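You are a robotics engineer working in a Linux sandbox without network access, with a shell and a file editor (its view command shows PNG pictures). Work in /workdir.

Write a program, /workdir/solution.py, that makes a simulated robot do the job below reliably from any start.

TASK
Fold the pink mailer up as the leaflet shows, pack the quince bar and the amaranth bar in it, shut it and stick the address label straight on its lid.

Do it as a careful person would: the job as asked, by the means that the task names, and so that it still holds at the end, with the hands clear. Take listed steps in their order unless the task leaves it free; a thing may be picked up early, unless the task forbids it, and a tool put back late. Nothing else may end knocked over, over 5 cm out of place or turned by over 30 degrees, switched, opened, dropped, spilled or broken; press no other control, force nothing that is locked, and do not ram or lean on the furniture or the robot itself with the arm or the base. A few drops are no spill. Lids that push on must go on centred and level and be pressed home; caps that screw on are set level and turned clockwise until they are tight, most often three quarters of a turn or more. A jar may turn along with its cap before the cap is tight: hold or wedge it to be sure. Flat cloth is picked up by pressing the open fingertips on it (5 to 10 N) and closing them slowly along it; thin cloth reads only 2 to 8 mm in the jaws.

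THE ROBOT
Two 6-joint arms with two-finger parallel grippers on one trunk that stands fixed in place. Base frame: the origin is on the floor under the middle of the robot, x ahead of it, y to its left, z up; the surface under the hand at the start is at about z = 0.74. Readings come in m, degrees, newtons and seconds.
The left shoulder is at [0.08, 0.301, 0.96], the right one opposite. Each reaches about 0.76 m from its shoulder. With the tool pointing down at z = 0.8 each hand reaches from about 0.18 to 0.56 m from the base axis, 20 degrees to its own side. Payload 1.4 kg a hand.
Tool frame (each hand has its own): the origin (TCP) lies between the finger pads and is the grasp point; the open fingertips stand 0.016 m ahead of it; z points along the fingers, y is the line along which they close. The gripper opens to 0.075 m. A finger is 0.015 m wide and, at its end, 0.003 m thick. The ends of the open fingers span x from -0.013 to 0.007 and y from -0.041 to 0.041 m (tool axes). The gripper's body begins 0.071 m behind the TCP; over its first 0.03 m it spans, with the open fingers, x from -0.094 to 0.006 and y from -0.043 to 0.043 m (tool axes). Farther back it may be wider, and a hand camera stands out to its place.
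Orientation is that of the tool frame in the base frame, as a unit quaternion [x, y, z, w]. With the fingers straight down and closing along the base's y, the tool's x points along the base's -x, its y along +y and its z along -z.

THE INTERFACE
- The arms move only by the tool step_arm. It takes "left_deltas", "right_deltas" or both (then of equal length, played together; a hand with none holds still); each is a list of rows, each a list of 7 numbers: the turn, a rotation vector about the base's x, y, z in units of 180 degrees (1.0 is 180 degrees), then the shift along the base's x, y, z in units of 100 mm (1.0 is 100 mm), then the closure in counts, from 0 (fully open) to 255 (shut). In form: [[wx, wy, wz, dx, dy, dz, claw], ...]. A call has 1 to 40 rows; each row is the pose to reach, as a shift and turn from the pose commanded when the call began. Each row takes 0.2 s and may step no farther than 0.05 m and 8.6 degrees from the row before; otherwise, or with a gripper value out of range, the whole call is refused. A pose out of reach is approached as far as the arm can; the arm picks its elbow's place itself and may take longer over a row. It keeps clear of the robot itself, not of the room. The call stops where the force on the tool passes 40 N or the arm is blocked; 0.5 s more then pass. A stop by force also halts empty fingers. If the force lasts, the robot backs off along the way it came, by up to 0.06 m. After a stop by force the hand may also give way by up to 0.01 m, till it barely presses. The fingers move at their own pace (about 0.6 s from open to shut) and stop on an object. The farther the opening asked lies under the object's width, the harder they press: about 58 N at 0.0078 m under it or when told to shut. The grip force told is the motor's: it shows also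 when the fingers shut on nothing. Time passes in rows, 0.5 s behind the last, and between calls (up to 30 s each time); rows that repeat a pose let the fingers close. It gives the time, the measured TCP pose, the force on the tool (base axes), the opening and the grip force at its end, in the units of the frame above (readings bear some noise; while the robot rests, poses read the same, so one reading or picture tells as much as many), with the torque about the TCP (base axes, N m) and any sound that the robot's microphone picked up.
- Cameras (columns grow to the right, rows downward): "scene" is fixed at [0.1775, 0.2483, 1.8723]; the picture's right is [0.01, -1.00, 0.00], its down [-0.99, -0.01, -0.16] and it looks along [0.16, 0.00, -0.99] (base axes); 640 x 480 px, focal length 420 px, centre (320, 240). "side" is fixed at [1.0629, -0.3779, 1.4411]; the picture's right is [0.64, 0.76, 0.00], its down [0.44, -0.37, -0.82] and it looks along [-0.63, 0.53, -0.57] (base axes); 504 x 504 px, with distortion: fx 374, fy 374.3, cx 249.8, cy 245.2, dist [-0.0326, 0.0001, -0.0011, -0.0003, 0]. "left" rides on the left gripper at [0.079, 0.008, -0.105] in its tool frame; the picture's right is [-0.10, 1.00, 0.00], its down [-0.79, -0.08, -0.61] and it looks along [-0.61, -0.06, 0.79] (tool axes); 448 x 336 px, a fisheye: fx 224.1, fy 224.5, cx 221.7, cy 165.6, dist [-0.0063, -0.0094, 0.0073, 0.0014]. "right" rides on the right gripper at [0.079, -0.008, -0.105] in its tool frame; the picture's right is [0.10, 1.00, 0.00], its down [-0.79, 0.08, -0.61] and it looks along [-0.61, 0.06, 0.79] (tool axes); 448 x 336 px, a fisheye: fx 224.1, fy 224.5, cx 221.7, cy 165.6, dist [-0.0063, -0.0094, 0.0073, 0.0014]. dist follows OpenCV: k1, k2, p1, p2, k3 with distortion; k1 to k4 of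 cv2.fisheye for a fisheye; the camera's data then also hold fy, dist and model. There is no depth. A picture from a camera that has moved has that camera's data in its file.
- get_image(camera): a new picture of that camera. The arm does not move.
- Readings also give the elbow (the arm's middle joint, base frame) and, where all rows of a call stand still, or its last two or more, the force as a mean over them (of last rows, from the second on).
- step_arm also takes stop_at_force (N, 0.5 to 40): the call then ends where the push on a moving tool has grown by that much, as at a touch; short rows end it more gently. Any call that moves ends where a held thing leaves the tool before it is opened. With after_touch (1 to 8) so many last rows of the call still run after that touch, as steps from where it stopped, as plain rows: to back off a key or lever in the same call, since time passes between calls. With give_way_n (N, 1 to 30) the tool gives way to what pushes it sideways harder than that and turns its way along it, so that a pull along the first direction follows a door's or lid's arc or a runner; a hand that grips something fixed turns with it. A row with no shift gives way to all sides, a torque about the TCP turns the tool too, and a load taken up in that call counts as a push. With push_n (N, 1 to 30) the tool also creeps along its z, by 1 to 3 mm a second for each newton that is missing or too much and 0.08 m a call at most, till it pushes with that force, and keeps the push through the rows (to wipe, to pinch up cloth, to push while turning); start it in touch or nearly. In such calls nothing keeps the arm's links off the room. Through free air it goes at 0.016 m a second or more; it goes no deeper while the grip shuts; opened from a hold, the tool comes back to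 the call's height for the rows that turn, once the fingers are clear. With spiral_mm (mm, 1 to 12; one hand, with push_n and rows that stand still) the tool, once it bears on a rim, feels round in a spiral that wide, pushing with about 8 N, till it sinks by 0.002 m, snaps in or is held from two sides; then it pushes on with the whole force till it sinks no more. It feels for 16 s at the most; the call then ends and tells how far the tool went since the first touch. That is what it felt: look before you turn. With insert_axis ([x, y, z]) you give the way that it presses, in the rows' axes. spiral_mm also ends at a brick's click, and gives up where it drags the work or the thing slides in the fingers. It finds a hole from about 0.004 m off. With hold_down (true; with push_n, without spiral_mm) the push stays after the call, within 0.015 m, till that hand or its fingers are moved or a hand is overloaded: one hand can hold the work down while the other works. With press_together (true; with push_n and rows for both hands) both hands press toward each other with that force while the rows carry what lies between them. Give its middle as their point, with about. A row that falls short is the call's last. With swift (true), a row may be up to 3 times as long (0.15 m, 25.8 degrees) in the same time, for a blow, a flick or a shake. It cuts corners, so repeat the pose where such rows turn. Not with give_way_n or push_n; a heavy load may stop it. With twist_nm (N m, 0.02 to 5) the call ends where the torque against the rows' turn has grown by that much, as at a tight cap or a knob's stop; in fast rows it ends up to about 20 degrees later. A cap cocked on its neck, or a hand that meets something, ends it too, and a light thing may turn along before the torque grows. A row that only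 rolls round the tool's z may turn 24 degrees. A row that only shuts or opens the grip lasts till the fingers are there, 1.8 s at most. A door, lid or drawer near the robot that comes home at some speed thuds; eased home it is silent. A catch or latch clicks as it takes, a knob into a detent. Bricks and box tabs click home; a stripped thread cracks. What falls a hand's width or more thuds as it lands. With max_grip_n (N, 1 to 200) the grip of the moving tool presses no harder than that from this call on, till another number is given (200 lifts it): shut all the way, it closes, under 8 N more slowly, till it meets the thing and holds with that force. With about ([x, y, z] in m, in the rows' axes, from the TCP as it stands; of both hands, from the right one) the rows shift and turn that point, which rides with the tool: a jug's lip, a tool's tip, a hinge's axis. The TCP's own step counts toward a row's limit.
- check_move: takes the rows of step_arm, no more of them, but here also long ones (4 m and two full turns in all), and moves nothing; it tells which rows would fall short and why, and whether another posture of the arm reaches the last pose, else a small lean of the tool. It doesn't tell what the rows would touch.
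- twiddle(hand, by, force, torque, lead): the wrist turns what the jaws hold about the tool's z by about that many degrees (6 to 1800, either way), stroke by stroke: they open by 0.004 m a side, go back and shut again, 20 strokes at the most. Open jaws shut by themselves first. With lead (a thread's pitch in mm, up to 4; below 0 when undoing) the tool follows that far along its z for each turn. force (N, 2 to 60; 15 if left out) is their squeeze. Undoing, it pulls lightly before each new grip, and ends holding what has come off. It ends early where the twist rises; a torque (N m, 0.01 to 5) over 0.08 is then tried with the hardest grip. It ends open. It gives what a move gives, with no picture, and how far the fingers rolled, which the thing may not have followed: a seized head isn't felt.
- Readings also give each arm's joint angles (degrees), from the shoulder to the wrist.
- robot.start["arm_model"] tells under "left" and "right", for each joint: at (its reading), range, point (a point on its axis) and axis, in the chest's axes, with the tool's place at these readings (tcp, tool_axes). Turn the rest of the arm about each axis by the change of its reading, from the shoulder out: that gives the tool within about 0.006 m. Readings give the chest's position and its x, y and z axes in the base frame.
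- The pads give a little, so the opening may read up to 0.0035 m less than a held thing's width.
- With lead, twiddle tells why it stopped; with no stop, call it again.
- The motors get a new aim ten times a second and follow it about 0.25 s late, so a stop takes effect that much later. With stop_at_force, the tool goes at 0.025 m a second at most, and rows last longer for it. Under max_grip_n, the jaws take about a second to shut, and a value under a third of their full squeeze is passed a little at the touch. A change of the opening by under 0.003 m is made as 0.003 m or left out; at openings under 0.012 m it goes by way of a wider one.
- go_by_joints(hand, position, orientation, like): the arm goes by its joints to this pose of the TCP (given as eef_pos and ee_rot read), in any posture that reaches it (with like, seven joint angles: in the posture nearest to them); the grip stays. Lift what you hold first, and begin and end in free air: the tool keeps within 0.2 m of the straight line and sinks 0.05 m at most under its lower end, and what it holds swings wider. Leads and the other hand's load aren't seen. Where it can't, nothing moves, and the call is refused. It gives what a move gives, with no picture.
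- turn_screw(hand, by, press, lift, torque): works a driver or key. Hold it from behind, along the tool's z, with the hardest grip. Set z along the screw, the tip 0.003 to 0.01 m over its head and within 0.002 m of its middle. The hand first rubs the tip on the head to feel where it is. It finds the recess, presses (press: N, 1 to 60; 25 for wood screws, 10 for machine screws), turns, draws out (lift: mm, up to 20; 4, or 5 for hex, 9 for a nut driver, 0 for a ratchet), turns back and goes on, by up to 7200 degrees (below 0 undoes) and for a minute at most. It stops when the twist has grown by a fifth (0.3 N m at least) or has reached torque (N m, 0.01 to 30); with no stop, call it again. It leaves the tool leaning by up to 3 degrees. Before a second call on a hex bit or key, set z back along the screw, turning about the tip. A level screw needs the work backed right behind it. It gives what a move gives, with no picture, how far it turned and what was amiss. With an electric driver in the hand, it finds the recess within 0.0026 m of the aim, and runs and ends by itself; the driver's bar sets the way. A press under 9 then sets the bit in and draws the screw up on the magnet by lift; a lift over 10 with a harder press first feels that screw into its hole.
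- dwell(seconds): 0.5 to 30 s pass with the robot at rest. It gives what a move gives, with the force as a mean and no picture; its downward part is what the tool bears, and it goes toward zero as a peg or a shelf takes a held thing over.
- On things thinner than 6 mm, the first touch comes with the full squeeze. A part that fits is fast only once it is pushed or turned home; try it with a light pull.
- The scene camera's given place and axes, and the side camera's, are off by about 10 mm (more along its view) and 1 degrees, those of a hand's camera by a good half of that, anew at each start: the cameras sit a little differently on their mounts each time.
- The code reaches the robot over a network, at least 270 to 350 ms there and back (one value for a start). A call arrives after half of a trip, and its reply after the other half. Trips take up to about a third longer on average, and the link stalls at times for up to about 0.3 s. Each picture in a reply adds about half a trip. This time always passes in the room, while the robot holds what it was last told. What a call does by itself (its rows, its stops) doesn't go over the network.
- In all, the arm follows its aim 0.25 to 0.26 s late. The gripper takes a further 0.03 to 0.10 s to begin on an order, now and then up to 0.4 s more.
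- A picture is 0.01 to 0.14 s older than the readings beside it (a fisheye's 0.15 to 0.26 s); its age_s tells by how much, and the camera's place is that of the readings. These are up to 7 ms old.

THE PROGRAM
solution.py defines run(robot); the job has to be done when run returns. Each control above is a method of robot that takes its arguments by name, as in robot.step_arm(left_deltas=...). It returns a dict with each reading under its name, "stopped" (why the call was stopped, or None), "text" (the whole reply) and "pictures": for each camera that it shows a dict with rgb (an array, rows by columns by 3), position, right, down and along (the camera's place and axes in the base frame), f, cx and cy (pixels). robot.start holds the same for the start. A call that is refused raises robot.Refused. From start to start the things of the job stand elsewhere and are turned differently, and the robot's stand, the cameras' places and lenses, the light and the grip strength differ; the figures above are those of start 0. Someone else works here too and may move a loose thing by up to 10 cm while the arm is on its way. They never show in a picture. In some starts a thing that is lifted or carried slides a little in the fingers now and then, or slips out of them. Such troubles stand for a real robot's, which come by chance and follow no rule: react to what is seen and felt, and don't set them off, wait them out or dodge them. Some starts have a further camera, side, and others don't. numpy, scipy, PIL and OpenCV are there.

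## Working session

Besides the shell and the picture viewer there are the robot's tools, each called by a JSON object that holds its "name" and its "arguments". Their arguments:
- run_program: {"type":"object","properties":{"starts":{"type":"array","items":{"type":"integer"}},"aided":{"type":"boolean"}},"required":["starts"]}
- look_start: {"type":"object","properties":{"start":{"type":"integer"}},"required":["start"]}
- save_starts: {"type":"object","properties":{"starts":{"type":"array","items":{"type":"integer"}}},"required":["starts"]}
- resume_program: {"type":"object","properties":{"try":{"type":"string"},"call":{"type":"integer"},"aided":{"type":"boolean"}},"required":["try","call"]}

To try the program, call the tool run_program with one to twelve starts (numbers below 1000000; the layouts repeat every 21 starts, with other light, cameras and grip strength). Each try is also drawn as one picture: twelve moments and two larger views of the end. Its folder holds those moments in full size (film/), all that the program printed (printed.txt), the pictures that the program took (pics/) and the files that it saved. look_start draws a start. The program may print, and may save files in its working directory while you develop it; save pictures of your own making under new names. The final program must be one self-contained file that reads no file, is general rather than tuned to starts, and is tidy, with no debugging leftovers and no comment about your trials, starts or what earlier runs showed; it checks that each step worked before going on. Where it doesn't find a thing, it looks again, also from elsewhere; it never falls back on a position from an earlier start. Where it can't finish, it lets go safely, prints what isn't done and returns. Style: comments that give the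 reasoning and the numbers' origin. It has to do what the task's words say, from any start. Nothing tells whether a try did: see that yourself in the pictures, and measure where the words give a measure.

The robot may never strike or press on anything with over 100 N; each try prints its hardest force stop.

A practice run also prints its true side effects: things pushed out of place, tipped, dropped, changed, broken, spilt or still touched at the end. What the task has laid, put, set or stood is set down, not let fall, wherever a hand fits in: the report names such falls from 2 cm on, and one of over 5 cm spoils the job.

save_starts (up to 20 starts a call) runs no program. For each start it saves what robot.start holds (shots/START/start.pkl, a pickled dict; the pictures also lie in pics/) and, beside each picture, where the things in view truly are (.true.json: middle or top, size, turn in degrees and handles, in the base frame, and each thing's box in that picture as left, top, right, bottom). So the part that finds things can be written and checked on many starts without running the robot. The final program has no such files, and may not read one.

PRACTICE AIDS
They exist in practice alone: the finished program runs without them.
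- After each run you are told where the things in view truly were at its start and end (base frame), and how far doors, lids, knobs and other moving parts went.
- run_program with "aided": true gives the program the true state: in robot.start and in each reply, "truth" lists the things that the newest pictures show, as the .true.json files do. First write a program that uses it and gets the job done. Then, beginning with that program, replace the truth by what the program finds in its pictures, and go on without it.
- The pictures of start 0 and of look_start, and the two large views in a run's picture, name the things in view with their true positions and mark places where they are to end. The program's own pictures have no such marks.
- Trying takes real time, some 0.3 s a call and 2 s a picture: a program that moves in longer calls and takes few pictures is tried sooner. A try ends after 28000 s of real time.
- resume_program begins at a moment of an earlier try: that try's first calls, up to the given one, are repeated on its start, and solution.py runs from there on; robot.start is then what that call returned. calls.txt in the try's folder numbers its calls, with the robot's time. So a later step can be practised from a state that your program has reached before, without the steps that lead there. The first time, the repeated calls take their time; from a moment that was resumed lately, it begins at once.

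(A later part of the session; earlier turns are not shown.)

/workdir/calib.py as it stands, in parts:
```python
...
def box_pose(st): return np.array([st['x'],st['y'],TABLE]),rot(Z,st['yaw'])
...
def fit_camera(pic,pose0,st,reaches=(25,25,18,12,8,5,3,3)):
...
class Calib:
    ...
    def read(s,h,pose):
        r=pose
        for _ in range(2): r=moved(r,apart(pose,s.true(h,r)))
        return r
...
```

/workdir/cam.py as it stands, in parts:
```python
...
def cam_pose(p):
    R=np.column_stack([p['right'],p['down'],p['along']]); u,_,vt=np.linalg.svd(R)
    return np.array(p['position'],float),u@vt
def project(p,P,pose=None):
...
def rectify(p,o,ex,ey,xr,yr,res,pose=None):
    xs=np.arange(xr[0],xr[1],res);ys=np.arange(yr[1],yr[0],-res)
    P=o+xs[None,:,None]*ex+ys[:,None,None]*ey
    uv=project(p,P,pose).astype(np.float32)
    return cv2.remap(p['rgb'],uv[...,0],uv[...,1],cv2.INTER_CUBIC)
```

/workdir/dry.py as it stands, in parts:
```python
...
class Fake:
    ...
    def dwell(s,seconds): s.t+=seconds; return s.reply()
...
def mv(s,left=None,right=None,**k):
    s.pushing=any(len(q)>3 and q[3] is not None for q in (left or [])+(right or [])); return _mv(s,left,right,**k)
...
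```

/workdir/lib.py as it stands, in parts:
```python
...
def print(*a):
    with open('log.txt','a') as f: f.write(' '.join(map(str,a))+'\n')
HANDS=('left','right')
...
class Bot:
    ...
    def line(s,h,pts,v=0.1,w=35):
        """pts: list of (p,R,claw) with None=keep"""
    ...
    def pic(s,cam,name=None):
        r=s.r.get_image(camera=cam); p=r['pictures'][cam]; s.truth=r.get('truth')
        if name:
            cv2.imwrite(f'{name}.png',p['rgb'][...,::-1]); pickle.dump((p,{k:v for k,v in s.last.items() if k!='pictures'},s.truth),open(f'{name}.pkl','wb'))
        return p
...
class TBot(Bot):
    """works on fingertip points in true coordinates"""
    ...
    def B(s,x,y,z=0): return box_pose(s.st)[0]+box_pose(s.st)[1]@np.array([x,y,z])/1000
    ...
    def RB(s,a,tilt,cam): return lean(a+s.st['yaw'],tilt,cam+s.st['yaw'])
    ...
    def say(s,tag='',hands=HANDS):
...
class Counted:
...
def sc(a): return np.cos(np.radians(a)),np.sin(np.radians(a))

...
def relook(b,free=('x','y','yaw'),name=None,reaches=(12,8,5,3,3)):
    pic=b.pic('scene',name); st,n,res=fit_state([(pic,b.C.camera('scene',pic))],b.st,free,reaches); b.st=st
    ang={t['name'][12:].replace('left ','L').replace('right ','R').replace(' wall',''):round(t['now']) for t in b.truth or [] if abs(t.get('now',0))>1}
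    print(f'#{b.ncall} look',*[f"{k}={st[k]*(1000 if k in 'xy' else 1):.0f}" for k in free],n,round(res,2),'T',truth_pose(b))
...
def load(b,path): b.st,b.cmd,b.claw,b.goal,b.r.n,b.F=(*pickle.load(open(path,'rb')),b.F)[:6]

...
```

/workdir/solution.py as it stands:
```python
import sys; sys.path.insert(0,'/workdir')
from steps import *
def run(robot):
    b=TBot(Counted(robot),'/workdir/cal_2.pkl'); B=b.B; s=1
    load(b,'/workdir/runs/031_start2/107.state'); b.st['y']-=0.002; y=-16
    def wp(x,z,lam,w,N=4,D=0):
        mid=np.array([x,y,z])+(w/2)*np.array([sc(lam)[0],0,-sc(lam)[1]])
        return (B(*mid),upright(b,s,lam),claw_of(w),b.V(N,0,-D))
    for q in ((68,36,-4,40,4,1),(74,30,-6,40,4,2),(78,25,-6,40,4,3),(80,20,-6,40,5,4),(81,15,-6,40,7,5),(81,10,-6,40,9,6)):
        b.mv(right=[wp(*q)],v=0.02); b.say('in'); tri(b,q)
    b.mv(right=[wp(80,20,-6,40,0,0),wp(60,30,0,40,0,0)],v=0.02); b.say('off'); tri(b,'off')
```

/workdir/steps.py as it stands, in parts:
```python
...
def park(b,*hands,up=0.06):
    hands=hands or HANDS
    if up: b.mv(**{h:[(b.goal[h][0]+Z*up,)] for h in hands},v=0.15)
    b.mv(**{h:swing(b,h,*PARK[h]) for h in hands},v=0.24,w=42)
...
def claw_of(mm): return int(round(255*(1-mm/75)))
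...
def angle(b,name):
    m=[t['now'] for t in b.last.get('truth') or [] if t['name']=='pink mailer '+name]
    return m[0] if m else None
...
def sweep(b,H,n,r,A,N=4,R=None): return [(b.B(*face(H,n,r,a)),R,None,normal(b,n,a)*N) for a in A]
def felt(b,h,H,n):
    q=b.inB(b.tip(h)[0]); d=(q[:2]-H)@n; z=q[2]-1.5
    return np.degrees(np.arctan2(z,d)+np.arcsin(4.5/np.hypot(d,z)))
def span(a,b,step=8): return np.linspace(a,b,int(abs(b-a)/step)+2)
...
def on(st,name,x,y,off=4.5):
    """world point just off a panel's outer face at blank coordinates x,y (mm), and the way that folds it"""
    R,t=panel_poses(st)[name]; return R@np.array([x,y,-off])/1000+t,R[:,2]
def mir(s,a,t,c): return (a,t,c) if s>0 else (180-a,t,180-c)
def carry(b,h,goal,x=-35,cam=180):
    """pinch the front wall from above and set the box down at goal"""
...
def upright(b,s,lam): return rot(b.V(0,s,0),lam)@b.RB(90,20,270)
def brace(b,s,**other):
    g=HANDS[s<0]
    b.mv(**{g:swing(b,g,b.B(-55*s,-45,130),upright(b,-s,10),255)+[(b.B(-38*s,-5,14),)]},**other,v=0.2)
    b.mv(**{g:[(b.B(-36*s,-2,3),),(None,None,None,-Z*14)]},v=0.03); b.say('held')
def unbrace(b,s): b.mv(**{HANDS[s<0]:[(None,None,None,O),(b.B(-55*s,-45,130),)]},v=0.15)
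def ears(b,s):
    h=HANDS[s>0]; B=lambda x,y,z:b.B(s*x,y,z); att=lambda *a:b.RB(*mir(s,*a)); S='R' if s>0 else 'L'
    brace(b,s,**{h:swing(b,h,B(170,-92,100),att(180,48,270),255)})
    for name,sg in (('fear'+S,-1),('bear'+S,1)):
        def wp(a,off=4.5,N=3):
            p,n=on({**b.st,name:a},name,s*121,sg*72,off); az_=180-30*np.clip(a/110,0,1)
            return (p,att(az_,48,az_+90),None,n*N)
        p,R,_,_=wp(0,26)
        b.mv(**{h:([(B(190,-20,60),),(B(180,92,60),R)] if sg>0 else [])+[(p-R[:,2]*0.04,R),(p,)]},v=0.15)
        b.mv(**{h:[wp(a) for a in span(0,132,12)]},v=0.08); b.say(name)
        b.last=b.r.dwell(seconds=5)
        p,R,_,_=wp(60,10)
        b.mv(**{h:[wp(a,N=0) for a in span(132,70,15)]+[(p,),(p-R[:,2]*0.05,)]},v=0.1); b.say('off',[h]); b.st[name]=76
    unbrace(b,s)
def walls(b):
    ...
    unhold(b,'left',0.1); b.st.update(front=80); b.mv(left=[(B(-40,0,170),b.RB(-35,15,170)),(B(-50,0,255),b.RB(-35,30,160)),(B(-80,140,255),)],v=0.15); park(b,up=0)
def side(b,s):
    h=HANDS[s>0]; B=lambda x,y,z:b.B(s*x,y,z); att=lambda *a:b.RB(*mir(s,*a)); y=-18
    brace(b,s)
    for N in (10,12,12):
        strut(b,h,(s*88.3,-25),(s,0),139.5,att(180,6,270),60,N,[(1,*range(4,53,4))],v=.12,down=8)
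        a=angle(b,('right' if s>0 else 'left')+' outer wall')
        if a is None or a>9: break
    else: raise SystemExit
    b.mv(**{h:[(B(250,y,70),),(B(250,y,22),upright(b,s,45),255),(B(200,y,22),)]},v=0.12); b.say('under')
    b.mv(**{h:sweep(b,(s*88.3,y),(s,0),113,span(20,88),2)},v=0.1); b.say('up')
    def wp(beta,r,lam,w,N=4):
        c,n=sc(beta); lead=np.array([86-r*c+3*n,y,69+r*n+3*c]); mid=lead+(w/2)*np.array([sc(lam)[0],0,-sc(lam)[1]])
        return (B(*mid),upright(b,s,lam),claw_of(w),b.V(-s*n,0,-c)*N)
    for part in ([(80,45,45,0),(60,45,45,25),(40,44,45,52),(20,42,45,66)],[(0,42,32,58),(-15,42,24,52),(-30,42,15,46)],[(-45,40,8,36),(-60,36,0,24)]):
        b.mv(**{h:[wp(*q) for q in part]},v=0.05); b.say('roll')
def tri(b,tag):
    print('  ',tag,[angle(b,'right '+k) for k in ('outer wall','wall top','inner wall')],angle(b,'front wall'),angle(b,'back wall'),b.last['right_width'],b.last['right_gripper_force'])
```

```bash
cd /workdir; cat runs/029_start2/log.txt | cut -c1-150; ls runs/029_start2/*.state runs/028_start2/*.state; cat runs/028_start2/log.txt | cut -c1-150 | head -40; cat runs/029_start2/solution.py
```

```text
#27 hold l 22,74,0 box off 3,0 yaw -0 tilt 0
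#30 edge l 22,71,0 r 28,-86,3 box off 3,-1 yaw -0 tilt 0
#31 arc l 22,71,0 r 28,-27,131 e-2,-6,-4 back=46 front=9 Router=4 box off 3,14 yaw -0 tilt 46
#32 wait r 28,-27,132 e-2,-6,-4 box off 3,14 yaw -0 tilt 46
#33 off l 22,73,0 r 30,-59,137 back=14 front=0 Louter=3 box off 3,0 yaw -0 tilt 14
#34 prop l 22,73,0 r 31,-91,20 back=19 box off 3,1 yaw -0 tilt 19
#37 base l 42,8,0 r 32,-94,17 e2,-6,-1 front=35 Router=1 
#38 front l 41,8,0 r 31,-88,39 front=50 
#40 held l 41,8,0 r -43,-38,2 e-3,-6,-3 front=22 
#42 look x=397 y=28 yaw=-6 front=23 back=17 220 0.2 T ([0.399, 0.028], -6.0, 0)
#43 spiral l 0,76,50 r -43,-37,2 e-4,-6,-3 back=66 
#44 back l -1,16,41 r -43,-37,2 e-4,-6,-3 back=131 
#45 over 137 l -1,16,41 r -43,-37,2 e-4,-6,-3 
#46 off l 8,159,77 r -43,-37,2 e-4,-6,-3 back=74 
#49 held l -27,23,1 r 40,-153,18 
#50 front l -27,23,1 r 34,-24,40 front=126 
#52 over 136 l -27,23,1 r 33,-20,37 front=132 
#57 look x=396 y=28 yaw=-6 front=78 back=75 lid=-1 166 0.21 T ([0.399, 0.028], -6.0, 0)
#60 pinch l -36,-52,42 front=89 back=71 box off 3,1 yaw -0 tilt 0
0.0023
#61 carried l -69,69,42 box off -10,38 yaw -84 tilt 1
#65 look x=388 y=68 yaw=-90 front=77 back=71 lid=1 215 0.24 T ([0.39, 0.068], -90.0, 0)
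saved A at call 65
#67 held l -36,-7,2 e0,-5,-1 r 174,-92,105 e4,0,5 front=78 Louter=0 
#69 fearR l -36,-8,1 e0,-6,-2 r 66,-33,30 e1,-6,2 Rfear=134 front=68 box off 1,3 yaw -0 tilt 0
#71 off r 148,-42,64 Rfear=78 box off 1,3 yaw -0 tilt 0
#73 bearR l -36,-7,1 e0,-5,-2 r 65,35,37 e1,5,6 Rbear=124 back=62 box off 1,3 yaw -0 tilt 0
#75 off r 149,24,64 Rbear=72 box off 1,3 yaw -0 tilt 0
#78 held l -169,-93,99 r 42,-4,3 e6,-2,0 box off 1,3 yaw -0 tilt 0
#80 fearL l -61,-34,27 e4,-7,-2 r 42,-4,3 e6,-2,0 Lfear=142 box off 1,3 yaw -0 tilt 0
#82 off l -147,-41,60 Lfear=83 box off 1,3 yaw -0 tilt 0
#84 bearL l -62,32,34 r 42,-5,3 e6,-3,0 Lbear=128 box off 1,3 yaw -0 tilt 0
#86 off l -147,22,61 Lbear=74 box off 1,3 yaw -0 tilt 0
#90 look x=388 y=67 yaw=-90 front=68 back=61 lid=2 fearL=76 bearL=74 fearR=76 bearR=72 213 0.18 T ([0.391, 0.067], -90.0, 0)
saved E at call 90
#92 held l -36,-7,2 e0,-5,-1 box off 0,3 yaw -0 tilt 0
#95 edge l -34,-6,2 r 197,-25,3 box off 1,3 yaw -0 tilt 0
#96 arc l -34,-6,2 r 140,-23,113 Rinner=11 Rwall top=12 Router=42 box off 1,3 yaw -0 tilt 0
#97 wait r 140,-23,113 e-5,2,0 box off 1,3 yaw -0 tilt 0
#98 off l -36,-6,2 r 181,-26,116 Rinner=0 Rwall top=-0 Router=16 box off 1,3 yaw -0 tilt 0
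#99 under l -36,-6,2 r 202,-19,24 Router=22 box off 1,3 yaw -0 tilt 0
#100 up l -36,-6,2 r 95,-19,119 e-2,-1,5 Rinner=5 Rwall top=6 Rfear=87 Router=84 Rbear=86 box off 1,3 yaw -0 tilt 0
#101 roll l -36,-6,2 r 72,-20,65 Rwall top=53 Rfear=100 Rinner=13 Router=94 Rbear=97 box off 1,3 yaw -0 tilt 0
#103 roll l -36,-6,2 r 78,-22,44 e8,-4,-1 Rfear=90 Rwall top=77 Router=90 Rinner=58 Rbear=89 box off 1,3 yaw -0 tilt 0
#105 roll l -36,-6,2 r 84,-21,29 Rinner=90 box off 1,3 yaw -0 tilt 0
#107 shut l -36,-6,2 r 85,-20,29 e0,-2,5 Rinner=113 Rwall top=67 box off 1,3 yaw -0 tilt 0
0.0083  [0.1882, -0.1791, 1.173]
right joints allow a turn about the tool's z of: [70.0, -20.0]
chest position: [-0.0005, -0.0001, 0.96]
chest axes: [[1.0, 0.0, 0.0004], [0.0, 1.0, 0.0], [-0.0004, 0.0, 1.0]]
#109 open l -36,-6,2 r 86,-53,121 Rinner=67 Rfear=78 Rwall top=43 Router=48 Rbear=72 box off 1,3 yaw -0 tilt 0
#113 look x=389 y=66 yaw=-90 front=67 back=61 lid=2 152 0.24 T ([0.391, 0.066], -90.0, 0)
saved S1 at call 113
runs/028_start2/A.state
runs/028_start2/E.state
runs/028_start2/S1.state
runs/029_start2/A.state
runs/029_start2/E.state
runs/029_start2/S1.state
#27 hold l [22, 74, -1] e[-3, -1, -4] F[0, 3, 19] r [-103, -566, 214] e[0, -4, 4] F[0, 0, 0]  ([0.4, 0.029], -6.0, 0)
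#30 edge l [22, 71, 0] e[-3, -4, -4] F[1, 6, 17] r [28, -86, 3] e[-2, 0, 0] F[-4, -10, 4]  ([0.399, 0.027], -6.0, 0)
#31 arc l [22, 71, 0] e[-3, -4, -4] F[3, 7, 17] r [28, -27, 132] e[-2, -6, -3] F[-7, -11, 1] back=46 front=9 Router=4 ([0.401, 0.043], -6.0, 46)
#32 wait r [28, -27, 132] e[-2, -5, -3] F[-4, -8, 3] back=46 front=9 Router=4 ([0.401, 0.043], -6.0, 46)
#33 off l [22, 73, 0] e[-3, -2, -4] F[-1, 1, 17] r [30, -59, 136] e[0, -3, 1] F[4, 3, 0] back=15 Router=3 Louter=2 ([0.4, 0.029], -6.0, 15)
#34 prop l [22, 73, 0] e[-3, -2, -4] F[0, 0, 16] r [31, -91, 21] e[1, -3, 3] F[-2, -2, 1] back=19 Router=3 ([0.4, 0.03], -6.0, 19)
#37 base l [-3, 6, 0] e[-3, -4, -3] F[3, 1, 19] r [32, -95, 16] e[2, -7, -2] F[0, -3, 0] front=34 back=18 ([0.4, 0.027], -5.0, 0)
#38 front l [-3, 6, 0] e[-3, -4, -3] F[2, 1, 18] r [31, -88, 39] e[1, 0, 3] F[0, -1, -6] front=49 back=18 ([0.4, 0.027], -5.0, 0)
#42 look {'x': 0.3992, 'y': 0.0303, 'yaw': -5.3, 'front': 44.5, 'back': -2.8} 218 0.38 T ([0.4, 0.03], -5.0, 18) {'front': 22, 'back': 18}
#44 held l [9, 300, 45] e[-1, 0, 0] F[-2, -2, 0] r [-18, -38, -1] e[-3, -8, -6] F[1, -1, 14] front=16 lid=-2 back=15 ([0.417, 0.111], -8.0, 14)
#45 spiral l [7, 74, 52] e[-3, -5, 6] F[0, 1, 3] r [-18, -38, 0] e[-3, -8, -5] F[1, -1, 14] front=16 back=15 lid=-2 ([0.417, 0.111], -8.0, 14)
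#46 back l [8, 15, 40] e[-2, -3, -1] F[0, 0, 1] r [-18, -38, 0] e[-3, -8, -5] F[1, -1, 14] front=16 back=15 ([0.417, 0.111], -8.0, 14)
#47 over 138 l [8, 15, 40] e[-2, -3, -2] F[0, 0, 1] r [-18, -38, 0] e[-3, -8, -5] F[2, -1, 15] front=16 back=15 ([0.417, 0.111], -8.0, 14)
#48 off l [8, 160, 79] e[-2, 0, -1] F[-1, 0, -2] r [-18, -38, 0] e[-3, -8, -5] F[2, -1, 14] front=16 back=15 lid=-2 ([0.417, 0.111], -8.0, 14)
#51 held l [-28, 23, 1] e[-3, -1, -2] F[1, 1, 21] r [41, -152, 16] e[1, -2, 2] F[-2, 0, 0] front=11 Louter=2 back=16 Router=2 ([0.417, 0.108], -8.0, 1
#52 front l [-28, 23, 1] e[-3, -1, -2] F[0, 1, 22] r [34, -24, 40] e[-1, -2, 1] F[-3, -2, 2] front=11 Louter=2 back=16 Router=2 ([0.417, 0.108], -8.0,
#55 over 136 l [-28, 23, 1] e[-3, -1, -2] F[1, 1, 22] r [34, -22, 36] e[-1, -2, -2] F[2, 1, -1] front=11 Louter=2 back=16 Router=2 ([0.417, 0.108], -8
#60 look {'x': 0.4193, 'y': 0.005, 'yaw': 0.5, 'front': 80.0, 'back': 73.9, 'lid': -16.6} 12 0.17 T ([0.417, 0.111], -8.0, 14) {'lid': -1, 'back': 15}
#63 pinch l [-37, -52, 42] e[-2, 0, 0] F[-1, 0, 0] front=16 back=15 ([0.417, 0.111], -8.0, 14)
0.0
#64 carried l [-87, 100, 43] e[-2, -1, 1] F[0, -1, 2] front=17 back=16 ([0.442, 0.179], -30.0, 13)
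#68 look {'x': 0.3326, 'y': 0.0584, 'yaw': -108.5, 'front': 77.7, 'back': 73.9, 'lid': -16.6} 16 0.3 T ([0.462, 0.184], -27.0, 13) {'lid': -1, 'back':
saved A at call 68
  low margin right 4 row 26/27 [ 32. -16. 171. -16.  29.  63.]
#70 held l [-35, -6, 0] e[1, -4, -3] F[-2, 0, 19] r [173, -92, 104] e[3, 0, 4] F[-1, 0, 0] front=17 back=16 ([0.464, 0.185], -28.0, 10)
  low margin right 3 row 0/5 [ 32.  -5. 172. -28.  29.  64.]
  note: ["right hand out of reach, approached as far as the arm can: row 1 (row 1: the arm would meet the robot's body; short by 0.004 m and 0.0 degre
  low margin right 4 row 0/18 [ 32.  -2. 171. -31.  29.  63.]
  note: ["right hand out of reach, approached as far as the arm can: row 4 (row 4: the arm would meet the robot's body; short by 0.009 m and 0.0 degre
#72 fearR l [-35, -6, 0] e[1, -4, -3] F[-1, 0, 18] r [138, -73, 52] e[0, 0, 0] F[1, 4, 1] front=17 back=16 ([0.464, 0.185], -27.0, 10)
  low margin right 2 row 13/14 [ 34.   9. 173. -49.  14.  80.]
  note: ["right hand out of reach, approached as far as the arm can: row 1 (row 1: the arm would meet the robot's body; short by 0.016 m and 6.0 degre
#74 off r [138, -72, 51] e[0, 0, 0] F[2, 1, 4] front=17 back=16 ([0.464, 0.185], -28.0, 10)
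#76 bearR l [-35, -6, 0] e[1, -4, -3] F[-2, -1, 19] r [59, 42, 35] e[-6, 13, 6] F[1, -1, 2] front=17 back=16 ([0.464, 0.185], -28.0, 10)
#78 off r [146, 29, 59] e[-1, 7, -3] F[-3, 0, -3] front=17 back=16 ([0.464, 0.185], -28.0, 10)
#81 held l [-168, -92, 98] e[2, 0, -2] F[1, -2, 1] r [40, 2, 1] e[4, 4, -2] F[3, -3, 26] front=17 back=16 lid=-1 ([0.464, 0.185], -28.0, 11)
#83 fearL l [-57, -36, 28] e[7, -10, 0] F[-1, 2, -1] r [40, 2, 1] e[4, 4, -2] F[3, -3, 26] front=17 back=16 lid=-1 ([0.481, 0.18], -22.0, 4)
#85 off l [-145, -41, 60] e[2, 0, 0] F[-2, 2, -3] front=17 back=16 lid=-1 ([0.485, 0.182], -23.0, 8)
  low margin left -3 row 5/10 [  1.  78.  31.  91. -43.  28.]
  note: ['left hand out of reach, approached as far as the arm can: row 6 (row 6: joint 4 at its end (1 is at the shoulder); short by 0.003 m and 1.0 
import sys; sys.path.insert(0,'/workdir')
from steps import *
POSE=('x','y','yaw','front','back','lid')
def run(robot):
    b=TBot(Counted(robot),'/workdir/cal_2.pkl'); B=b.B
    load(b,'/workdir/runs/013_start2/B.state'); park(b,up=0.03)
    walls(b); relook(b,POSE)
    b.mv(left=[(B(-200,100,230),b.RB(-35,20,160)),(B(-150,-40,190),)],v=0.2)
    carry(b,'left',(0.385,0.07,-90)); park(b,'left',up=0.03)
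    relook(b,POSE,'A'); save(b,'A')
    ears(b,1); ears(b,-1); park(b,up=0.03); relook(b,POSE+('fearL','bearL','fearR','bearR'),'E2'); save(b,'E')
    side(b,1); park(b,up=0.03); relook(b,POSE,'S1'); save(b,'S1')
```

```bash
cd /workdir; cat > solution.py <<'E'
import sys; sys.path.insert(0,'/workdir')
import steps
from steps import *
POSE=('x','y','yaw','front','back','lid')
def overfold(b,h,H,n,r,top,dwell=6):
    for aim,N in ((144,6),(150,8),(152,12),(152,16)):
        b.mv(**{h:sweep(b,H,n,r,[aim],N)},v=0.04); b.say(f'over {N} {felt(b,h,H,n):.0f}'); print('   ',angle(b,'front wall'),angle(b,'back wall'),angle(b,'lid'))
        if felt(b,h,H,n)>151: break
    b.last=b.r.dwell(seconds=dwell); b.say('held')
steps.overfold=overfold
def run(robot):
    b=TBot(Counted(robot),'/workdir/cal_2.pkl'); B=b.B
    load(b,'/workdir/runs/013_start2/B.state'); park(b,up=0.03)
    walls(b); relook(b,POSE); b.say('end')
E
python dry.py | tail -5
```

```text
    None None None | over 8 136
    None None None | over 12 136
    None None None | over 16 136
    None None None | held | end
 time 123
```

{"name": "resume_program", "arguments": {"try": "013_start2", "call": 23, "aided": true}}

```text
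start 2: the program ran to its end; ended at 183 s after 40 calls; force stops 0; side effects: none; picture: runs/035_start2/film.png
truly, at the start (base frame, m): pink mailer middle [0.375, -0.019, 0.741], turned -68.0 degrees; quince bar middle [0.354, 0.323, 0.75], turned 17.0 degrees; pink mailer inside top [0.378, -0.018, 0.743], turned -68.0 degrees; amaranth bar middle [0.543, 0.259, 0.749], turned -116.0 degrees; address label middle [0.458, -0.297, 0.815], turned -123.0 degrees; pink mailer front wall middle [0.296, -0.051, 0.741], turned to 0.0 degrees (shut 90.0, open 0.0); pink mailer right front ear middle [0.337, -0.15, 0.741], turned to -0.0 degrees (shut 90.0, open 0.0); pink mailer left inner wall middle [0.301, 0.163, 0.741], turned to -0.0 degrees (shut 90.0, open 0.0); pink mailer left wall top middle [0.315, 0.129, 0.741], turned to -0.0 degrees (shut 90.0, open 0.0); pink mailer right outer wall middle [0.421, -0.133, 0.741], turned to -0.0 degrees (shut 90.0, open 0.0); pink mailer left outer wall middle [0.329, 0.094, 0.741], turned to -0.0 degrees (shut 90.0, open 0.0); pink mailer right wall top middle [0.435, -0.167, 0.741], turned to -0.0 degrees (shut 90.0, open 0.0); pink mailer left back ear middle [0.412, 0.112, 0.741], turned to 0.0 degrees (shut 90.0, open 0.0); pink mailer left front ear middle [0.256, 0.049, 0.741], turned to -0.0 degrees (shut 90.0, open 0.0); pink mailer right inner wall middle [0.448, -0.201, 0.741], turned to -0.0 degrees (shut 90.0, open 0.0); pink mailer right back ear middle [0.493, -0.088, 0.741], turned to 0.0 degrees (shut 90.0, open 0.0)
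truly, at the end (base frame, m): pink mailer middle [0.399, 0.029, 0.741], turned -6.0 degrees; quince bar middle [0.356, 0.467, 0.75], turned 0.0 degrees; pink mailer inside top [0.4, 0.033, 0.743], turned -6.0 degrees; amaranth bar middle [0.49, 0.466, 0.749], turned -180.0 degrees; address label middle [0.458, -0.297, 0.815], turned -123.0 degrees; label feeder middle [0.494, -0.321, 0.777], turned -123.0 degrees; pink mailer left lid wing middle [0.306, 0.123, 0.854], turned to 0.1 degrees (shut 90.0, open 0.0); pink mailer tuck flap middle [0.41, 0.135, 0.932], turned to 0.5 degrees (shut 90.0, open 0.0)
truly, parts that move: pink mailer front wall turns from 90 (shut) to 0 (open) degrees: 0 at the start, 0 to 147.3 on the way, 87.3 at the end; pink mailer right front ear turns from 90 (shut) to 0 (open) degrees: -0 at the start, -28.2 to 0.1 on the way, -13.2 at the end; pink mailer left inner wall turns from 90 (shut) to 0 (open) degrees: -0 at the start, -0 to -0 on the way, 0 at the end; pink mailer left wall top turns from 90 (shut) to 0 (open) degrees: -0 at the start, -0 to 0.1 on the way, 0 at the end; pink mailer right outer wall turns from 90 (shut) to 0 (open) degrees: -0 at the start, -0 to 4.3 on the way, 0 at the end; pink mailer left outer wall turns from 90 (shut) to 0 (open) degrees: -0 at the start, -0 to 2.6 on the way, 0.1 at the end; pink mailer right wall top turns from 90 (shut) to 0 (open) degrees: -0 at the start, -0 to 0.2 on the way, 0.1 at the end; pink mailer left back ear turns from 90 (shut) to 0 (open) degrees: 0 at the start, -27.9 to 0.1 on the way, -12.9 at the end
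```

```bash
cd /workdir; tail -n +9 $(ls -d runs/* | tail -1)/log.txt
```

```text
#40 held l 41,8,0 r -44,-39,2 e-4,-7,-3 front=22 
#42 look x=397 y=29 yaw=-6 front=23 back=16 219 0.21 T ([0.4, 0.028], -6.0, 0)
#43 spiral l -1,76,51 e-1,-3,5 r -44,-38,2 e-4,-6,-3 back=67 
#44 back l -1,16,41 r -44,-38,2 e-4,-6,-3 back=132 
#45 over 6 144 l -1,11,37 r -44,-38,2 e-4,-6,-3 back=138 Lbear=-5 Rbear=-5 
    21.9 137.7 0.1
#46 over 8 150 l -1,8,32 r -44,-38,2 e-4,-6,-3 back=143 Lbear=-15 Rbear=-15 
    21.9 142.6 0.1
#47 over 12 153 l -1,6,29 r -44,-38,2 e-4,-6,-3 back=146 lid=-3 Lbear=-25 Rbear=-25 
    21.9 146.0 -3.1
#48 held l -2,5,29 r -44,-38,2 e-4,-6,-3 Lbear=-28 Rbear=-28 
#49 off l 9,159,79 r -44,-38,2 e-4,-6,-3 back=86 Lbear=-13 
#52 held l -29,23,0 r 41,-152,16 back=74 lid=-0 Rbear=-13 
#53 front l -28,23,1 r 33,-25,41 front=125 
#54 over 6 140 l -28,23,1 r 33,-18,35 front=136 Louter=0 
    135.6 74.1 -0.5
#55 over 8 146 l -28,23,1 r 33,-16,31 front=140 Rfear=-8 Lfear=-8 
    139.8 74.0 -0.5
#56 over 12 150 l -28,23,1 r 33,-14,29 front=144 Rfear=-18 Lfear=-18 
    143.5 74.0 -0.5
#57 over 16 153 l -28,23,1 r 32,-13,27 front=146 Rfear=-25 Lfear=-25 
    146.1 74.0 -0.5
#58 held l -28,23,1 r 32,-13,26 Rfear=-28 Lfear=-28 
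#63 look x=396 y=29 yaw=-6 front=88 back=74 lid=-1 150 0.28 T ([0.399, 0.029], -6.0, 0)
#63 end 
```

```bash
cd /workdir
python - <<'E'
import re
s=open('steps.py').read()
a=s.index('def overfold'); b=s.index('def on(')
s=s[:a]+'''def overfold(b,h,H,n,r,top,dwell=7):
    for aim,N in ((150,8),(152,12),(152,16)):
        b.mv(**{h:sweep(b,H,n,r,[aim],N)},v=0.04)
        if felt(b,h,H,n)>151: break
    b.last=b.r.dwell(seconds=dwell); b.say(f'over {felt(b,h,H,n):.0f}')
'''+s[b:]
s=s.replace("[(b.B(-38*s,-5,14),)]","[(b.B(-38*s,-14,14),)]").replace("b.B(-36*s,-2,3)","b.B(-36*s,-12,3)")
s=s.replace("span(0,132,12)","span(0,140,12)").replace("span(132,70,15)","span(140,80,15)").replace("wp(0,26)","wp(0,30)").replace("b.st[name]=76\n    unbrace(b,s)","b.st[name]=82")
s=s.replace("def side(b,s):",'''def square(b,s):
    h=HANDS[s>0]; B=lambda x,y,z:b.B(s*x,y,z); att=lambda *a:b.RB(*mir(s,*a))
    K=((s*74,51.5),(0,1)); F=((s*74,-51.5),(0,-1))
    b.mv(**{h:[(B(170,90,45),att(180,58,270)),(B(74,90,38),)]},v=0.15)
    b.mv(**{h:sweep(b,*K,40,[70,80,94],3)},v=0.05); b.say('back')
    b.mv(**{h:sweep(b,*K,40,[70],0)+[(B(74,90,38),),(B(170,90,45),),(B(190,-20,60),),(B(150,-90,60),att(140,45,240)),(B(74,-85,38),)]},v=0.15)
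    b.mv(**{h:sweep(b,*F,40,[70,80,94],3)},v=0.05); b.say('front')
    b.mv(**{h:sweep(b,*F,40,[70],0)+[(B(74,-85,38),),(B(150,-90,70),)]},v=0.15); b.say('off'); b.st.update(front=86,back=86)
def side(b,s):''').replace("    brace(b,s)\n    for N in","    for N in")
open('steps.py','w').write(s)
E
cat > solution.py <<'E'
import sys; sys.path.insert(0,'/workdir')
from steps import *
POSE=('x','y','yaw','front','back','lid')
def run(robot):
    b=TBot(Counted(robot),'/workdir/cal_2.pkl'); B=b.B; s=1
    load(b,'/workdir/runs/035_start2/63.state')
    b.mv(left=[(B(-200,100,230),b.RB(-35,20,160)),(B(-150,-40,190),)],v=0.2)
    carry(b,'left',(0.385,0.07,-90)); park(b,'left',up=0.03)
    relook(b,POSE,'A'); b.say('A')
    ears(b,-1); unbrace(b,-1); ears(b,1); square(b,1); side(b,1); y=-18; tri(b,'rolled')
    def wp(x,z,lam,w,N=4,D=0):
        mid=np.array([x,y,z])+(w/2)*np.array([sc(lam)[0],0,-sc(lam)[1]])
        return (B(*mid),upright(b,s,lam),claw_of(w),b.V(N,0,-D))
    for q in ((74,30,-6,40,4,2),(80,20,-6,40,5,4),(81,15,-6,40,7,5),(81,10,-6,40,9,6)):
        b.mv(right=[wp(*q)],v=0.02); b.say('in'); tri(b,q)
    b.mv(right=[wp(80,20,-6,40,0,0),wp(60,30,0,40,0,0)],v=0.02); b.say('off'); tri(b,'off')
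E
python dry.py | cut -c1-200
```

```text
  near {'left': (0, 'front', 10, 11)} | pinch
0.0
  near {'left': (-1, 'wingL', 17, 18)} | carried
  near {'left': (3, 'front', 0, 9)} | A | held | fearL | off | bearL | off | held
  near {'right': (2, 'fearR', 3, 4)} | fearR | off | bearR | off
  near {'right': (1, 'wingR', 6, 7)} | back
  near {'right slab': (np.float64(0.137), 17, 18)}
  near {'right slab': (np.float64(0.168), 2, 4)} | front
  near {'right slab': (np.float64(0.132), 4, 5)} | off
  near {'right slab': (np.float64(0.167), 4, 13)} | edge | arc | off | under | up | roll | roll | roll
   rolled [None, None, None] None None 0.024117647058823525 0 | in
   (74, 30, -6, 40, 4, 2) [None, None, None] None None 0.04 0 | in
   (80, 20, -6, 40, 5, 4) [None, None, None] None None 0.04 0 | in
   (81, 15, -6, 40, 7, 5) [None, None, None] None None 0.04 0 | in
   (81, 10, -6, 40, 9, 6) [None, None, None] None None 0.04 0 | off
   off [None, None, None] None None 0.04 0
 time 142
```

```bash
cd /workdir; python - <<'E'
s=open('steps.py').read()
s=s.replace("(B(150,-90,60),att(140,45,240)),(B(74,-85,38),)]","(B(150,-80,60),att(176,48,268)),(B(80,-85,38),)]").replace("F=((s*74,-51.5),(0,-1))","F=((s*80,-57),(0,-1))").replace("[(B(74,-85,38),),(B(150,-90,70),)]","[(B(80,-85,38),),(B(170,-75,70),)]")
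s=s.replace("[(B(170,90,45),att(180,58,270)),(B(74,90,38),)]","[(B(190,40,50),att(180,62,270)),(B(170,92,40),),(B(78,92,36),)]").replace("K=((s*74,51.5)","K=((s*78,51.5)").replace("[(B(74,90,38),),(B(170,90,45),)","[(B(78,92,36),),(B(170,92,40),)")
open('steps.py','w').write(s)
E
python dry.py | cut -c1-200 | sed -n 4,10p
```

```text
  near {'left': (3, 'front', 0, 9)} | A | held | fearL | off | bearL | off | held
  near {'right': (2, 'fearR', 3, 4)} | fearR | off | bearR | off
  near {'right': (4, 'wingR', 9, 10)} | back | front | off | edge | arc | off | under | up | roll | roll | roll
   rolled [None, None, None] None None 0.024117647058823525 0 | in
   (74, 30, -6, 40, 4, 2) [None, None, None] None None 0.04 0 | in
   (80, 20, -6, 40, 5, 4) [None, None, None] None None 0.04 0 | in
   (81, 15, -6, 40, 7, 5) [None, None, None] None None 0.04 0 | in
```

{"name": "resume_program", "arguments": {"try": "035_start2", "call": 63, "aided": true}}

```text
start 2: the program ran to its end; ended at 331 s after 49 calls; force stops 0; side effects: dulces box is still touched; dulces box right inner is still touched; picture: runs/036_start2/film.png
truly, at the start (base frame, m): pink mailer middle [0.375, -0.019, 0.741], turned -68.0 degrees; quince bar middle [0.354, 0.323, 0.75], turned 17.0 degrees; pink mailer inside top [0.378, -0.018, 0.743], turned -68.0 degrees; amaranth bar middle [0.543, 0.259, 0.749], turned -116.0 degrees; address label middle [0.458, -0.297, 0.815], turned -123.0 degrees; pink mailer front wall middle [0.296, -0.051, 0.741], turned to 0.0 degrees (shut 90.0, open 0.0); pink mailer right front ear middle [0.337, -0.15, 0.741], turned to -0.0 degrees (shut 90.0, open 0.0); pink mailer left inner wall middle [0.301, 0.163, 0.741], turned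 to -0.0 degrees (shut 90.0, open 0.0); pink mailer left wall top middle [0.315, 0.129, 0.741], turned to -0.0 degrees (shut 90.0, open 0.0); pink mailer right outer wall middle [0.421, -0.133, 0.741], turned to -0.0 degrees (shut 90.0, open 0.0); pink mailer left outer wall middle [0.329, 0.094, 0.741], turned to -0.0 degrees (shut 90.0, open 0.0); pink mailer right wall top middle [0.435, -0.167, 0.741], turned to -0.0 degrees (shut 90.0, open 0.0); pink mailer left back ear middle [0.412, 0.112, 0.741], turned to 0.0 degrees (shut 90.0, open 0.0); pink mailer left front ear middle [0.256, 0.049, 0.741], turned to -0.0 degrees (shut 90.0, open 0.0); pink mailer right inner wall middle [0.448, -0.201, 0.741], turned to -0.0 degrees (shut 90.0, open 0.0); pink mailer right back ear middle [0.493, -0.088, 0.741], turned to 0.0 degrees (shut 90.0, open 0.0)
truly, at the end (base frame, m): pink mailer middle [0.391, 0.066, 0.741], turned -90.0 degrees; quince bar middle [0.356, 0.467, 0.75], turned 0.0 degrees; pink mailer inside top [0.395, 0.066, 0.743], turned -90.0 degrees; amaranth bar middle [0.49, 0.466, 0.749], turned -180.0 degrees; address label middle [0.458, -0.297, 0.815], turned -123.0 degrees; pink mailer right front ear middle [0.362, -0.019, 0.775], turned to 89.4 degrees (shut 90.0, open 0.0); pink mailer right inner wall middle [0.392, -0.002, 0.781], turned to 73.1 degrees (shut 90.0, open 0.0); pink mailer right outer wall middle [0.392, -0.023, 0.776], turned to 88.5 degrees (shut 90.0, open 0.0); pink mailer right wall top middle [0.392, -0.02, 0.81], turned to 80.7 degrees (shut 90.0, open 0.0); pink mailer left front ear middle [0.361, 0.149, 0.775], turned to 94.2 degrees (shut 90.0, open 0.0); pink mailer front wall middle [0.338, 0.066, 0.775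], turned to 87.7 degrees (shut 90.0, open 0.0); pink mailer right back ear middle [0.425, -0.019, 0.777], turned to 89.2 degrees (shut 90.0, open 0.0); pink mailer left back ear middle [0.424, 0.155, 0.777], turned to 80.6 degrees (shut 90.0, open 0.0); pink mailer back wall middle [0.447, 0.066, 0.775], turned to 82.6 degrees (shut 90.0, open 0.0); pink mailer left outer wall middle [0.391, 0.189, 0.742], turned to 0.1 degrees (shut 90.0, open 0.0); pink mailer right lid wing middle [0.459, -0.036, 0.858], turned to 0.4 degrees (shut 90.0, open 0.0)
truly, parts that move: pink mailer front wall turns from 90 (shut) to 0 (open) degrees: 0 at the start, 0 to 147.3 on the way, 87.7 at the end; pink mailer right front ear turns from 90 (shut) to 0 (open) degrees: -0 at the start, -28.2 to 152.9 on the way, 89.4 at the end; pink mailer left inner wall turns from 90 (shut) to 0 (open) degrees: -0 at the start, -0 to -0 on the way, 0 at the end; pink mailer left wall top turns from 90 (shut) to 0 (open) degrees: -0 at the start, -0 to 0.1 on the way, 0 at the end; pink mailer right outer wall turns from 90 (shut) to 0 (open) degrees: -0 at the start, -0 to 89.1 on the way, 88.5 at the end; pink mailer left outer wall turns from 90 (shut) to 0 (open) degrees: -0 at the start, -0 to 2.6 on the way, 0.1 at the end; pink mailer right wall top turns from 90 (shut) to 0 (open) degrees: -0 at the start, -0 to 88.8 on the way, 80.7 at the end; pink mailer left back ear turns from 90 (shut) to 0 (open) degrees: 0 at the start, -27.9 to 138.3 on the way, 80.6 at the end
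```

```bash
cd /workdir; cat $(ls -d runs/* | tail -1)/log.txt
```

```text
#66 pinch l -36,-53,42 front=90 Lfear=-13 back=74 Lbear=-13 Rfear=-13 
0.0023
#67 carried l -69,68,43 box off -10,37 yaw -84 tilt 1
#71 look x=386 y=68 yaw=-90 front=64 back=74 lid=1 234 0.25 T ([0.389, 0.068], -90.0, 0)
#71 A 
#73 held l -169,-93,99 r 42,-16,2 e6,-4,-1 Rbear=-13 
#75 fearL l -58,-44,30 e3,-8,-2 r 42,-16,3 e6,-4,0 Lfear=160 front=67 
#77 off l -146,-48,63 front=70 Lfear=94 
#79 bearL l -59,35,31 r 42,-16,3 e6,-4,0 Lbear=138 back=66 
#81 off l -146,20,59 Lbear=81 
#84 held l -37,-18,1 e-1,-6,-2 r 173,-92,102 
#86 fearR l -36,-18,2 e0,-6,-1 r 62,-42,32 e2,-5,0 Rfear=152 
#88 off r 150,-47,67 Rfear=90 
#90 bearR l -36,-17,2 e0,-5,-1 r 61,36,34 e1,5,6 Rbear=136 
#92 off r 150,23,64 Rbear=80 
#94 back l -36,-17,2 e0,-5,-1 r 81,57,42 back=90 lid=-4 
#96 front l -36,-17,2 e0,-5,-1 r 83,-56,44 front=93 back=86 
#97 off l -36,-17,2 e0,-5,-1 r 172,-76,71 front=88 lid=-1 
#100 edge l -33,-17,3 e3,-5,0 r 196,-25,4 box off 1,5 yaw -0 tilt 0
#101 arc l -33,-16,3 r 134,-21,111 e-10,4,-2 Rinner=14 Rwall top=28 Router=34 box off 1,5 yaw -0 tilt 0
#102 off l -36,-17,2 e0,-5,-1 r 182,-25,115 Rinner=1 Rwall top=9 box off 1,5 yaw -0 tilt 0
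#103 under l -36,-17,2 e0,-5,-1 r 203,-16,24 Rwall top=12 Router=15 box off 1,5 yaw -0 tilt 0
#104 up l -36,-17,2 e0,-5,-1 r 98,-18,119 e1,0,5 Rinner=6 Rwall top=18 back=82 Router=77 Rbear=87 box off 1,5 yaw -0 tilt 0
#105 roll l -36,-17,2 e0,-5,-1 r 73,-21,63 Rwall top=62 Rinner=13 Router=89 box off 1,5 yaw -0 tilt 0
#106 roll l -36,-17,2 e0,-5,-1 r 79,-21,43 e9,-3,-2 Rwall top=88 Rinner=45 box off 1,5 yaw -0 tilt 0
#107 roll l -35,-17,2 e1,-5,-1 r 85,-21,39 e8,-3,-1 Rinner=75 Rbear=90 box off 1,5 yaw -0 tilt 0
   rolled [89.1, 88.8, 74.7] 87.7 82.5 0.0239 0.8
#108 in l -35,-17,2 e1,-5,-1 r 94,-20,33 Rinner=78 box off 1,5 yaw -0 tilt 0
   (74, 30, -6, 40, 4, 2) [89.1, 87.8, 77.6] 87.7 82.6 0.0409 1.8
#109 in l -35,-17,2 e1,-5,-1 r 94,-18,22 e-6,0,0 box off 1,5 yaw -0 tilt 0
   (80, 20, -6, 40, 5, 4) [89.1, 87.7, 77.9] 87.7 82.6 0.041 2.6
#110 in l -35,-16,2 r 94,-18,17 e-7,0,0 box off 2,5 yaw -0 tilt 0
   (81, 15, -6, 40, 7, 5) [89.1, 87.4, 78.3] 87.7 82.6 0.0412 4.0
#111 in l -35,-17,2 e1,-5,-1 r 95,-18,12 e-6,0,0 box off 2,5 yaw -0 tilt 0
   (81, 10, -6, 40, 9, 6) [89.1, 87.0, 79.0] 87.7 82.6 0.0414 4.4
#112 off l -35,-17,2 e1,-5,-1 r 81,-16,31 Rinner=73 Rwall top=81 box off 2,5 yaw -0 tilt 0
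   off [88.5, 80.7, 73.1] 87.7 82.6 0.0407 0.0
```

```bash
cd /workdir; cat > solution.py <<'E'
import sys; sys.path.insert(0,'/workdir')
from steps import *
def run(robot):
    b=TBot(Counted(robot),'/workdir/cal_2.pkl'); B=b.B; s=1
    load(b,'/workdir/runs/036_start2/107.state'); b.st['y']-=0.001; y=-16
    def wp(x,z,lam,w,N=4,D=0):
        mid=np.array([x,y,z])+(w/2)*np.array([sc(lam)[0],0,-sc(lam)[1]])
        return (B(*mid),upright(b,s,lam),claw_of(w),b.V(N,0,-D))
    for w in (18,13,8,0):
        b.mv(right=[(B(83,y,39),None,claw_of(w),O),(None,)],v=0.02); b.say('sq'); tri(b,w)
    for q in ((80,36,-4,24,4,2),(80,28,-6,30,5,4),(81,20,-6,40,7,5)):
        b.mv(right=[wp(*q)],v=0.02); b.say('in'); tri(b,q)
    b.mv(right=[wp(80,20,-6,40,0,0),wp(60,30,0,40,0,0)],v=0.02); b.say('off'); tri(b,'off')
    b.pic('right','r')
E
```

```text
(no output)
```

{"name": "resume_program", "arguments": {"try": "036_start2", "call": 107, "aided": true}}

```text
start 2: the program ran to its end; ended at 335 s after 9 calls; force stops 0; side effects: dulces box is still touched; picture: runs/037_start2/film.png
truly, at the start (base frame, m): pink mailer middle [0.375, -0.019, 0.741], turned -68.0 degrees; quince bar middle [0.354, 0.323, 0.75], turned 17.0 degrees; pink mailer inside top [0.378, -0.018, 0.743], turned -68.0 degrees; amaranth bar middle [0.543, 0.259, 0.749], turned -116.0 degrees; address label middle [0.458, -0.297, 0.815], turned -123.0 degrees; pink mailer front wall middle [0.296, -0.051, 0.741], turned to 0.0 degrees (shut 90.0, open 0.0); pink mailer right front ear middle [0.337, -0.15, 0.741], turned to -0.0 degrees (shut 90.0, open 0.0); pink mailer left inner wall middle [0.301, 0.163, 0.741], turned to -0.0 degrees (shut 90.0, open 0.0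); pink mailer left wall top middle [0.315, 0.129, 0.741], turned to -0.0 degrees (shut 90.0, open 0.0); pink mailer right outer wall middle [0.421, -0.133, 0.741], turned to -0.0 degrees (shut 90.0, open 0.0); pink mailer left outer wall middle [0.329, 0.094, 0.741], turned to -0.0 degrees (shut 90.0, open 0.0); pink mailer right wall top middle [0.435, -0.167, 0.741], turned to -0.0 degrees (shut 90.0, open 0.0); pink mailer left back ear middle [0.412, 0.112, 0.741], turned to 0.0 degrees (shut 90.0, open 0.0); pink mailer left front ear middle [0.256, 0.049, 0.741], turned to -0.0 degrees (shut 90.0, open 0.0); pink mailer right inner wall middle [0.448, -0.201, 0.741], turned to -0.0 degrees (shut 90.0, open 0.0); pink mailer right back ear middle [0.493, -0.088, 0.741], turned to 0.0 degrees (shut 90.0, open 0.0)
truly, at the end (base frame, m): pink mailer middle [0.392, 0.066, 0.741], turned -90.0 degrees; quince bar middle [0.356, 0.467, 0.75], turned 0.0 degrees; pink mailer inside top [0.396, 0.066, 0.743], turned -90.0 degrees; amaranth bar middle [0.49, 0.466, 0.749], turned -180.0 degrees; address label middle [0.458, -0.297, 0.815], turned -123.0 degrees; pink mailer right front ear middle [0.362, -0.019, 0.775], turned to 89.5 degrees (shut 90.0, open 0.0); pink mailer right inner wall middle [0.392, -0.014, 0.779], turned to 107.0 degrees (shut 90.0, open 0.0); pink mailer right outer wall middle [0.392, -0.022, 0.776], turned to 89.7 degrees (shut 90.0, open 0.0); pink mailer right wall top middle [0.392, -0.019, 0.811], turned to 69.5 degrees (shut 90.0, open 0.0); pink mailer left front ear middle [0.361, 0.15, 0.775], turned to 94.2 degrees (shut 90.0, open 0.0); pink mailer front wall middle [0.339, 0.066, 0.775], turned to 87.6 degrees (shut 90.0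, open 0.0); pink mailer right back ear middle [0.425, -0.018, 0.777], turned to 89.4 degrees (shut 90.0, open 0.0); pink mailer left back ear middle [0.425, 0.155, 0.777], turned to 80.5 degrees (shut 90.0, open 0.0); pink mailer back wall middle [0.447, 0.067, 0.775], turned to 82.5 degrees (shut 90.0, open 0.0); pink mailer left outer wall middle [0.391, 0.189, 0.742], turned to 0.1 degrees (shut 90.0, open 0.0); pink mailer right lid wing middle [0.46, -0.035, 0.858], turned to 0.4 degrees (shut 90.0, open 0.0)
truly, parts that move: pink mailer front wall turns from 90 (shut) to 0 (open) degrees: 0 at the start, 0 to 92.7 on the way, 87.6 at the end; pink mailer right front ear turns from 90 (shut) to 0 (open) degrees: -0 at the start, -13.2 to 152.9 on the way, 89.5 at the end; pink mailer left inner wall turns from 90 (shut) to 0 (open) degrees: -0 at the start, -0 to -0 on the way, 0 at the end; pink mailer left wall top turns from 90 (shut) to 0 (open) degrees: -0 at the start, -0 to 0.1 on the way, 0 at the end; pink mailer right outer wall turns from 90 (shut) to 0 (open) degrees: -0 at the start, -0 to 90.3 on the way, 89.7 at the end; pink mailer left outer wall turns from 90 (shut) to 0 (open) degrees: -0 at the start, -0 to 0.1 on the way, 0.1 at the end; pink mailer right wall top turns from 90 (shut) to 0 (open) degrees: -0 at the start, -0 to 88.8 on the way, 69.5 at the end; pink mailer left back ear turns from 90 (shut) to 0 (open) degrees: 0 at the start, -12.9 to 138.3 on the way, 80.5 at the end
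```

```bash
cd /workdir; cat $(ls -d runs/* | tail -1)/log.txt
```

```text
#108 sq l -36,-17,2 e1,-5,-1 r 82,-19,40 Rfear=89 Rwall top=87 Rinner=79 Router=89 Lfear=94 front=88 Rbear=89 Lbear=81 back=83 box off 0,5 yaw -0 tilt 0
   18 [89.1, 87.0, 78.7] 87.7 82.6 0.0184 1.8
#109 sq l -36,-17,2 e1,-5,-1 r 82,-19,40 Rwall top=76 Rinner=93 box off 0,5 yaw -0 tilt 0
   13 [90.3, 76.0, 93.4] 87.7 82.6 0.0148 11.7
#110 sq l -37,-17,2 e0,-5,-1 r 84,-20,40 Rwall top=68 Rinner=112 box off 0,5 yaw -0 tilt 0
   8 [90.1, 68.3, 111.7] 87.6 82.5 0.0085 52.1
#111 sq l -37,-17,2 e0,-5,-1 r 84,-20,40 box off 0,5 yaw -0 tilt 0
   0 [90.1, 68.3, 111.7] 87.6 82.5 0.0085 51.6
#112 in l -36,-17,2 e1,-5,-1 r 93,-19,36 Rinner=106 box off 0,5 yaw -0 tilt 0
   (80, 36, -4, 24, 4, 2) [89.7, 70.1, 105.8] 87.6 82.5 0.0248 2.0
#113 in l -36,-17,2 e1,-5,-1 r 95,-19,28 box off 0,5 yaw -0 tilt 0
   (80, 28, -6, 30, 5, 4) [89.7, 70.0, 105.9] 87.6 82.5 0.0283 2.6
#114 in l -36,-17,2 e1,-5,-1 r 102,-19,20 box off 0,5 yaw -0 tilt 0
   (81, 20, -6, 40, 7, 5) [89.7, 69.7, 106.7] 87.6 82.5 0.0414 3.6
#115 off l -36,-17,2 e1,-5,-1 r 84,-16,30 box off 1,6 yaw -0 tilt 0
   off [89.7, 69.5, 107.0] 87.6 82.5 0.0409 0.1
```

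```bash
cd /workdir; ls runs/007_start2/*.png | head -30; python - <<'E'
import pickle,sys
from lib import *
import glob
C=Calib(); C.arm,C.scene,st=pickle.load(open('cal_2.pkl','rb')); print(st)
out=[]
for f in sorted(glob.glob('runs/007_start2/*.pkl')):
    try: p,last,T=pickle.load(open(f,'rb'))
    except: continue
    if p.get('model')!='fisheye': continue
    r=fit_camera(p,cam_pose(p),st)
    if r is None: continue
    pose=r[0]; c,R=box_pose(st)
    for s in (1,-1):
        P=c+R@[s*.082,0,.003]; u=project(p,P,pose); d=np.linalg.norm(P-pose[0])
        if 20<u[0]<430 and 20<u[1]<300: out.append((d,f,s,p,pose))
out.sort(key=lambda t:t[0]); ims=[]
for d,f,s,p,pose in out[:3]:
    print(d,f,s); c,R=box_pose(st)
    im=rectify(p,c+Z*.003,R[:,0]*s,R[:,1],(0.06,0.25),(-0.06,0.06),0.00033,pose)[...,::-1].copy()
    for x in (81.7,88.3,156.4,163,228.2,232): cv2.line(im,(int((x-60)/.33),0),(int((x-60)/.33),25),(0,255,255),1)
    ims.append(im)
cv2.imwrite('tmp/m.png',np.vstack([np.hstack([ims[0],ims[1]]),np.hstack([ims[2],cv2.resize(cv2.imread('runs/037_start2/r.png'),ims[2].shape[1::-1])])]))
E
```

```text
runs/007_start2/c_left_00.png
runs/007_start2/c_left_01.png
runs/007_start2/c_left_02.png
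runs/007_start2/c_left_03.png
runs/007_start2/c_left_04.png
runs/007_start2/c_left_05.png
runs/007_start2/c_left_06.png
runs/007_start2/c_left_07.png
runs/007_start2/c_left_08.png
runs/007_start2/c_left_09.png
runs/007_start2/c_left_10.png
runs/007_start2/c_left_11.png
runs/007_start2/c_left_12.png
runs/007_start2/c_left_13.png
runs/007_start2/c_left_14.png
runs/007_start2/c_left_15.png
runs/007_start2/c_left_16.png
runs/007_start2/c_left_17.png
runs/007_start2/c_left_18.png
runs/007_start2/c_left_19.png
runs/007_start2/c_left_20.png
runs/007_start2/c_left_21.png
runs/007_start2/c_right_00.png
runs/007_start2/c_right_01.png
runs/007_start2/c_right_02.png
runs/007_start2/c_right_03.png
runs/007_start2/c_right_04.png
runs/007_start2/c_right_05.png
runs/007_start2/c_right_06.png
runs/007_start2/c_right_07.png
```

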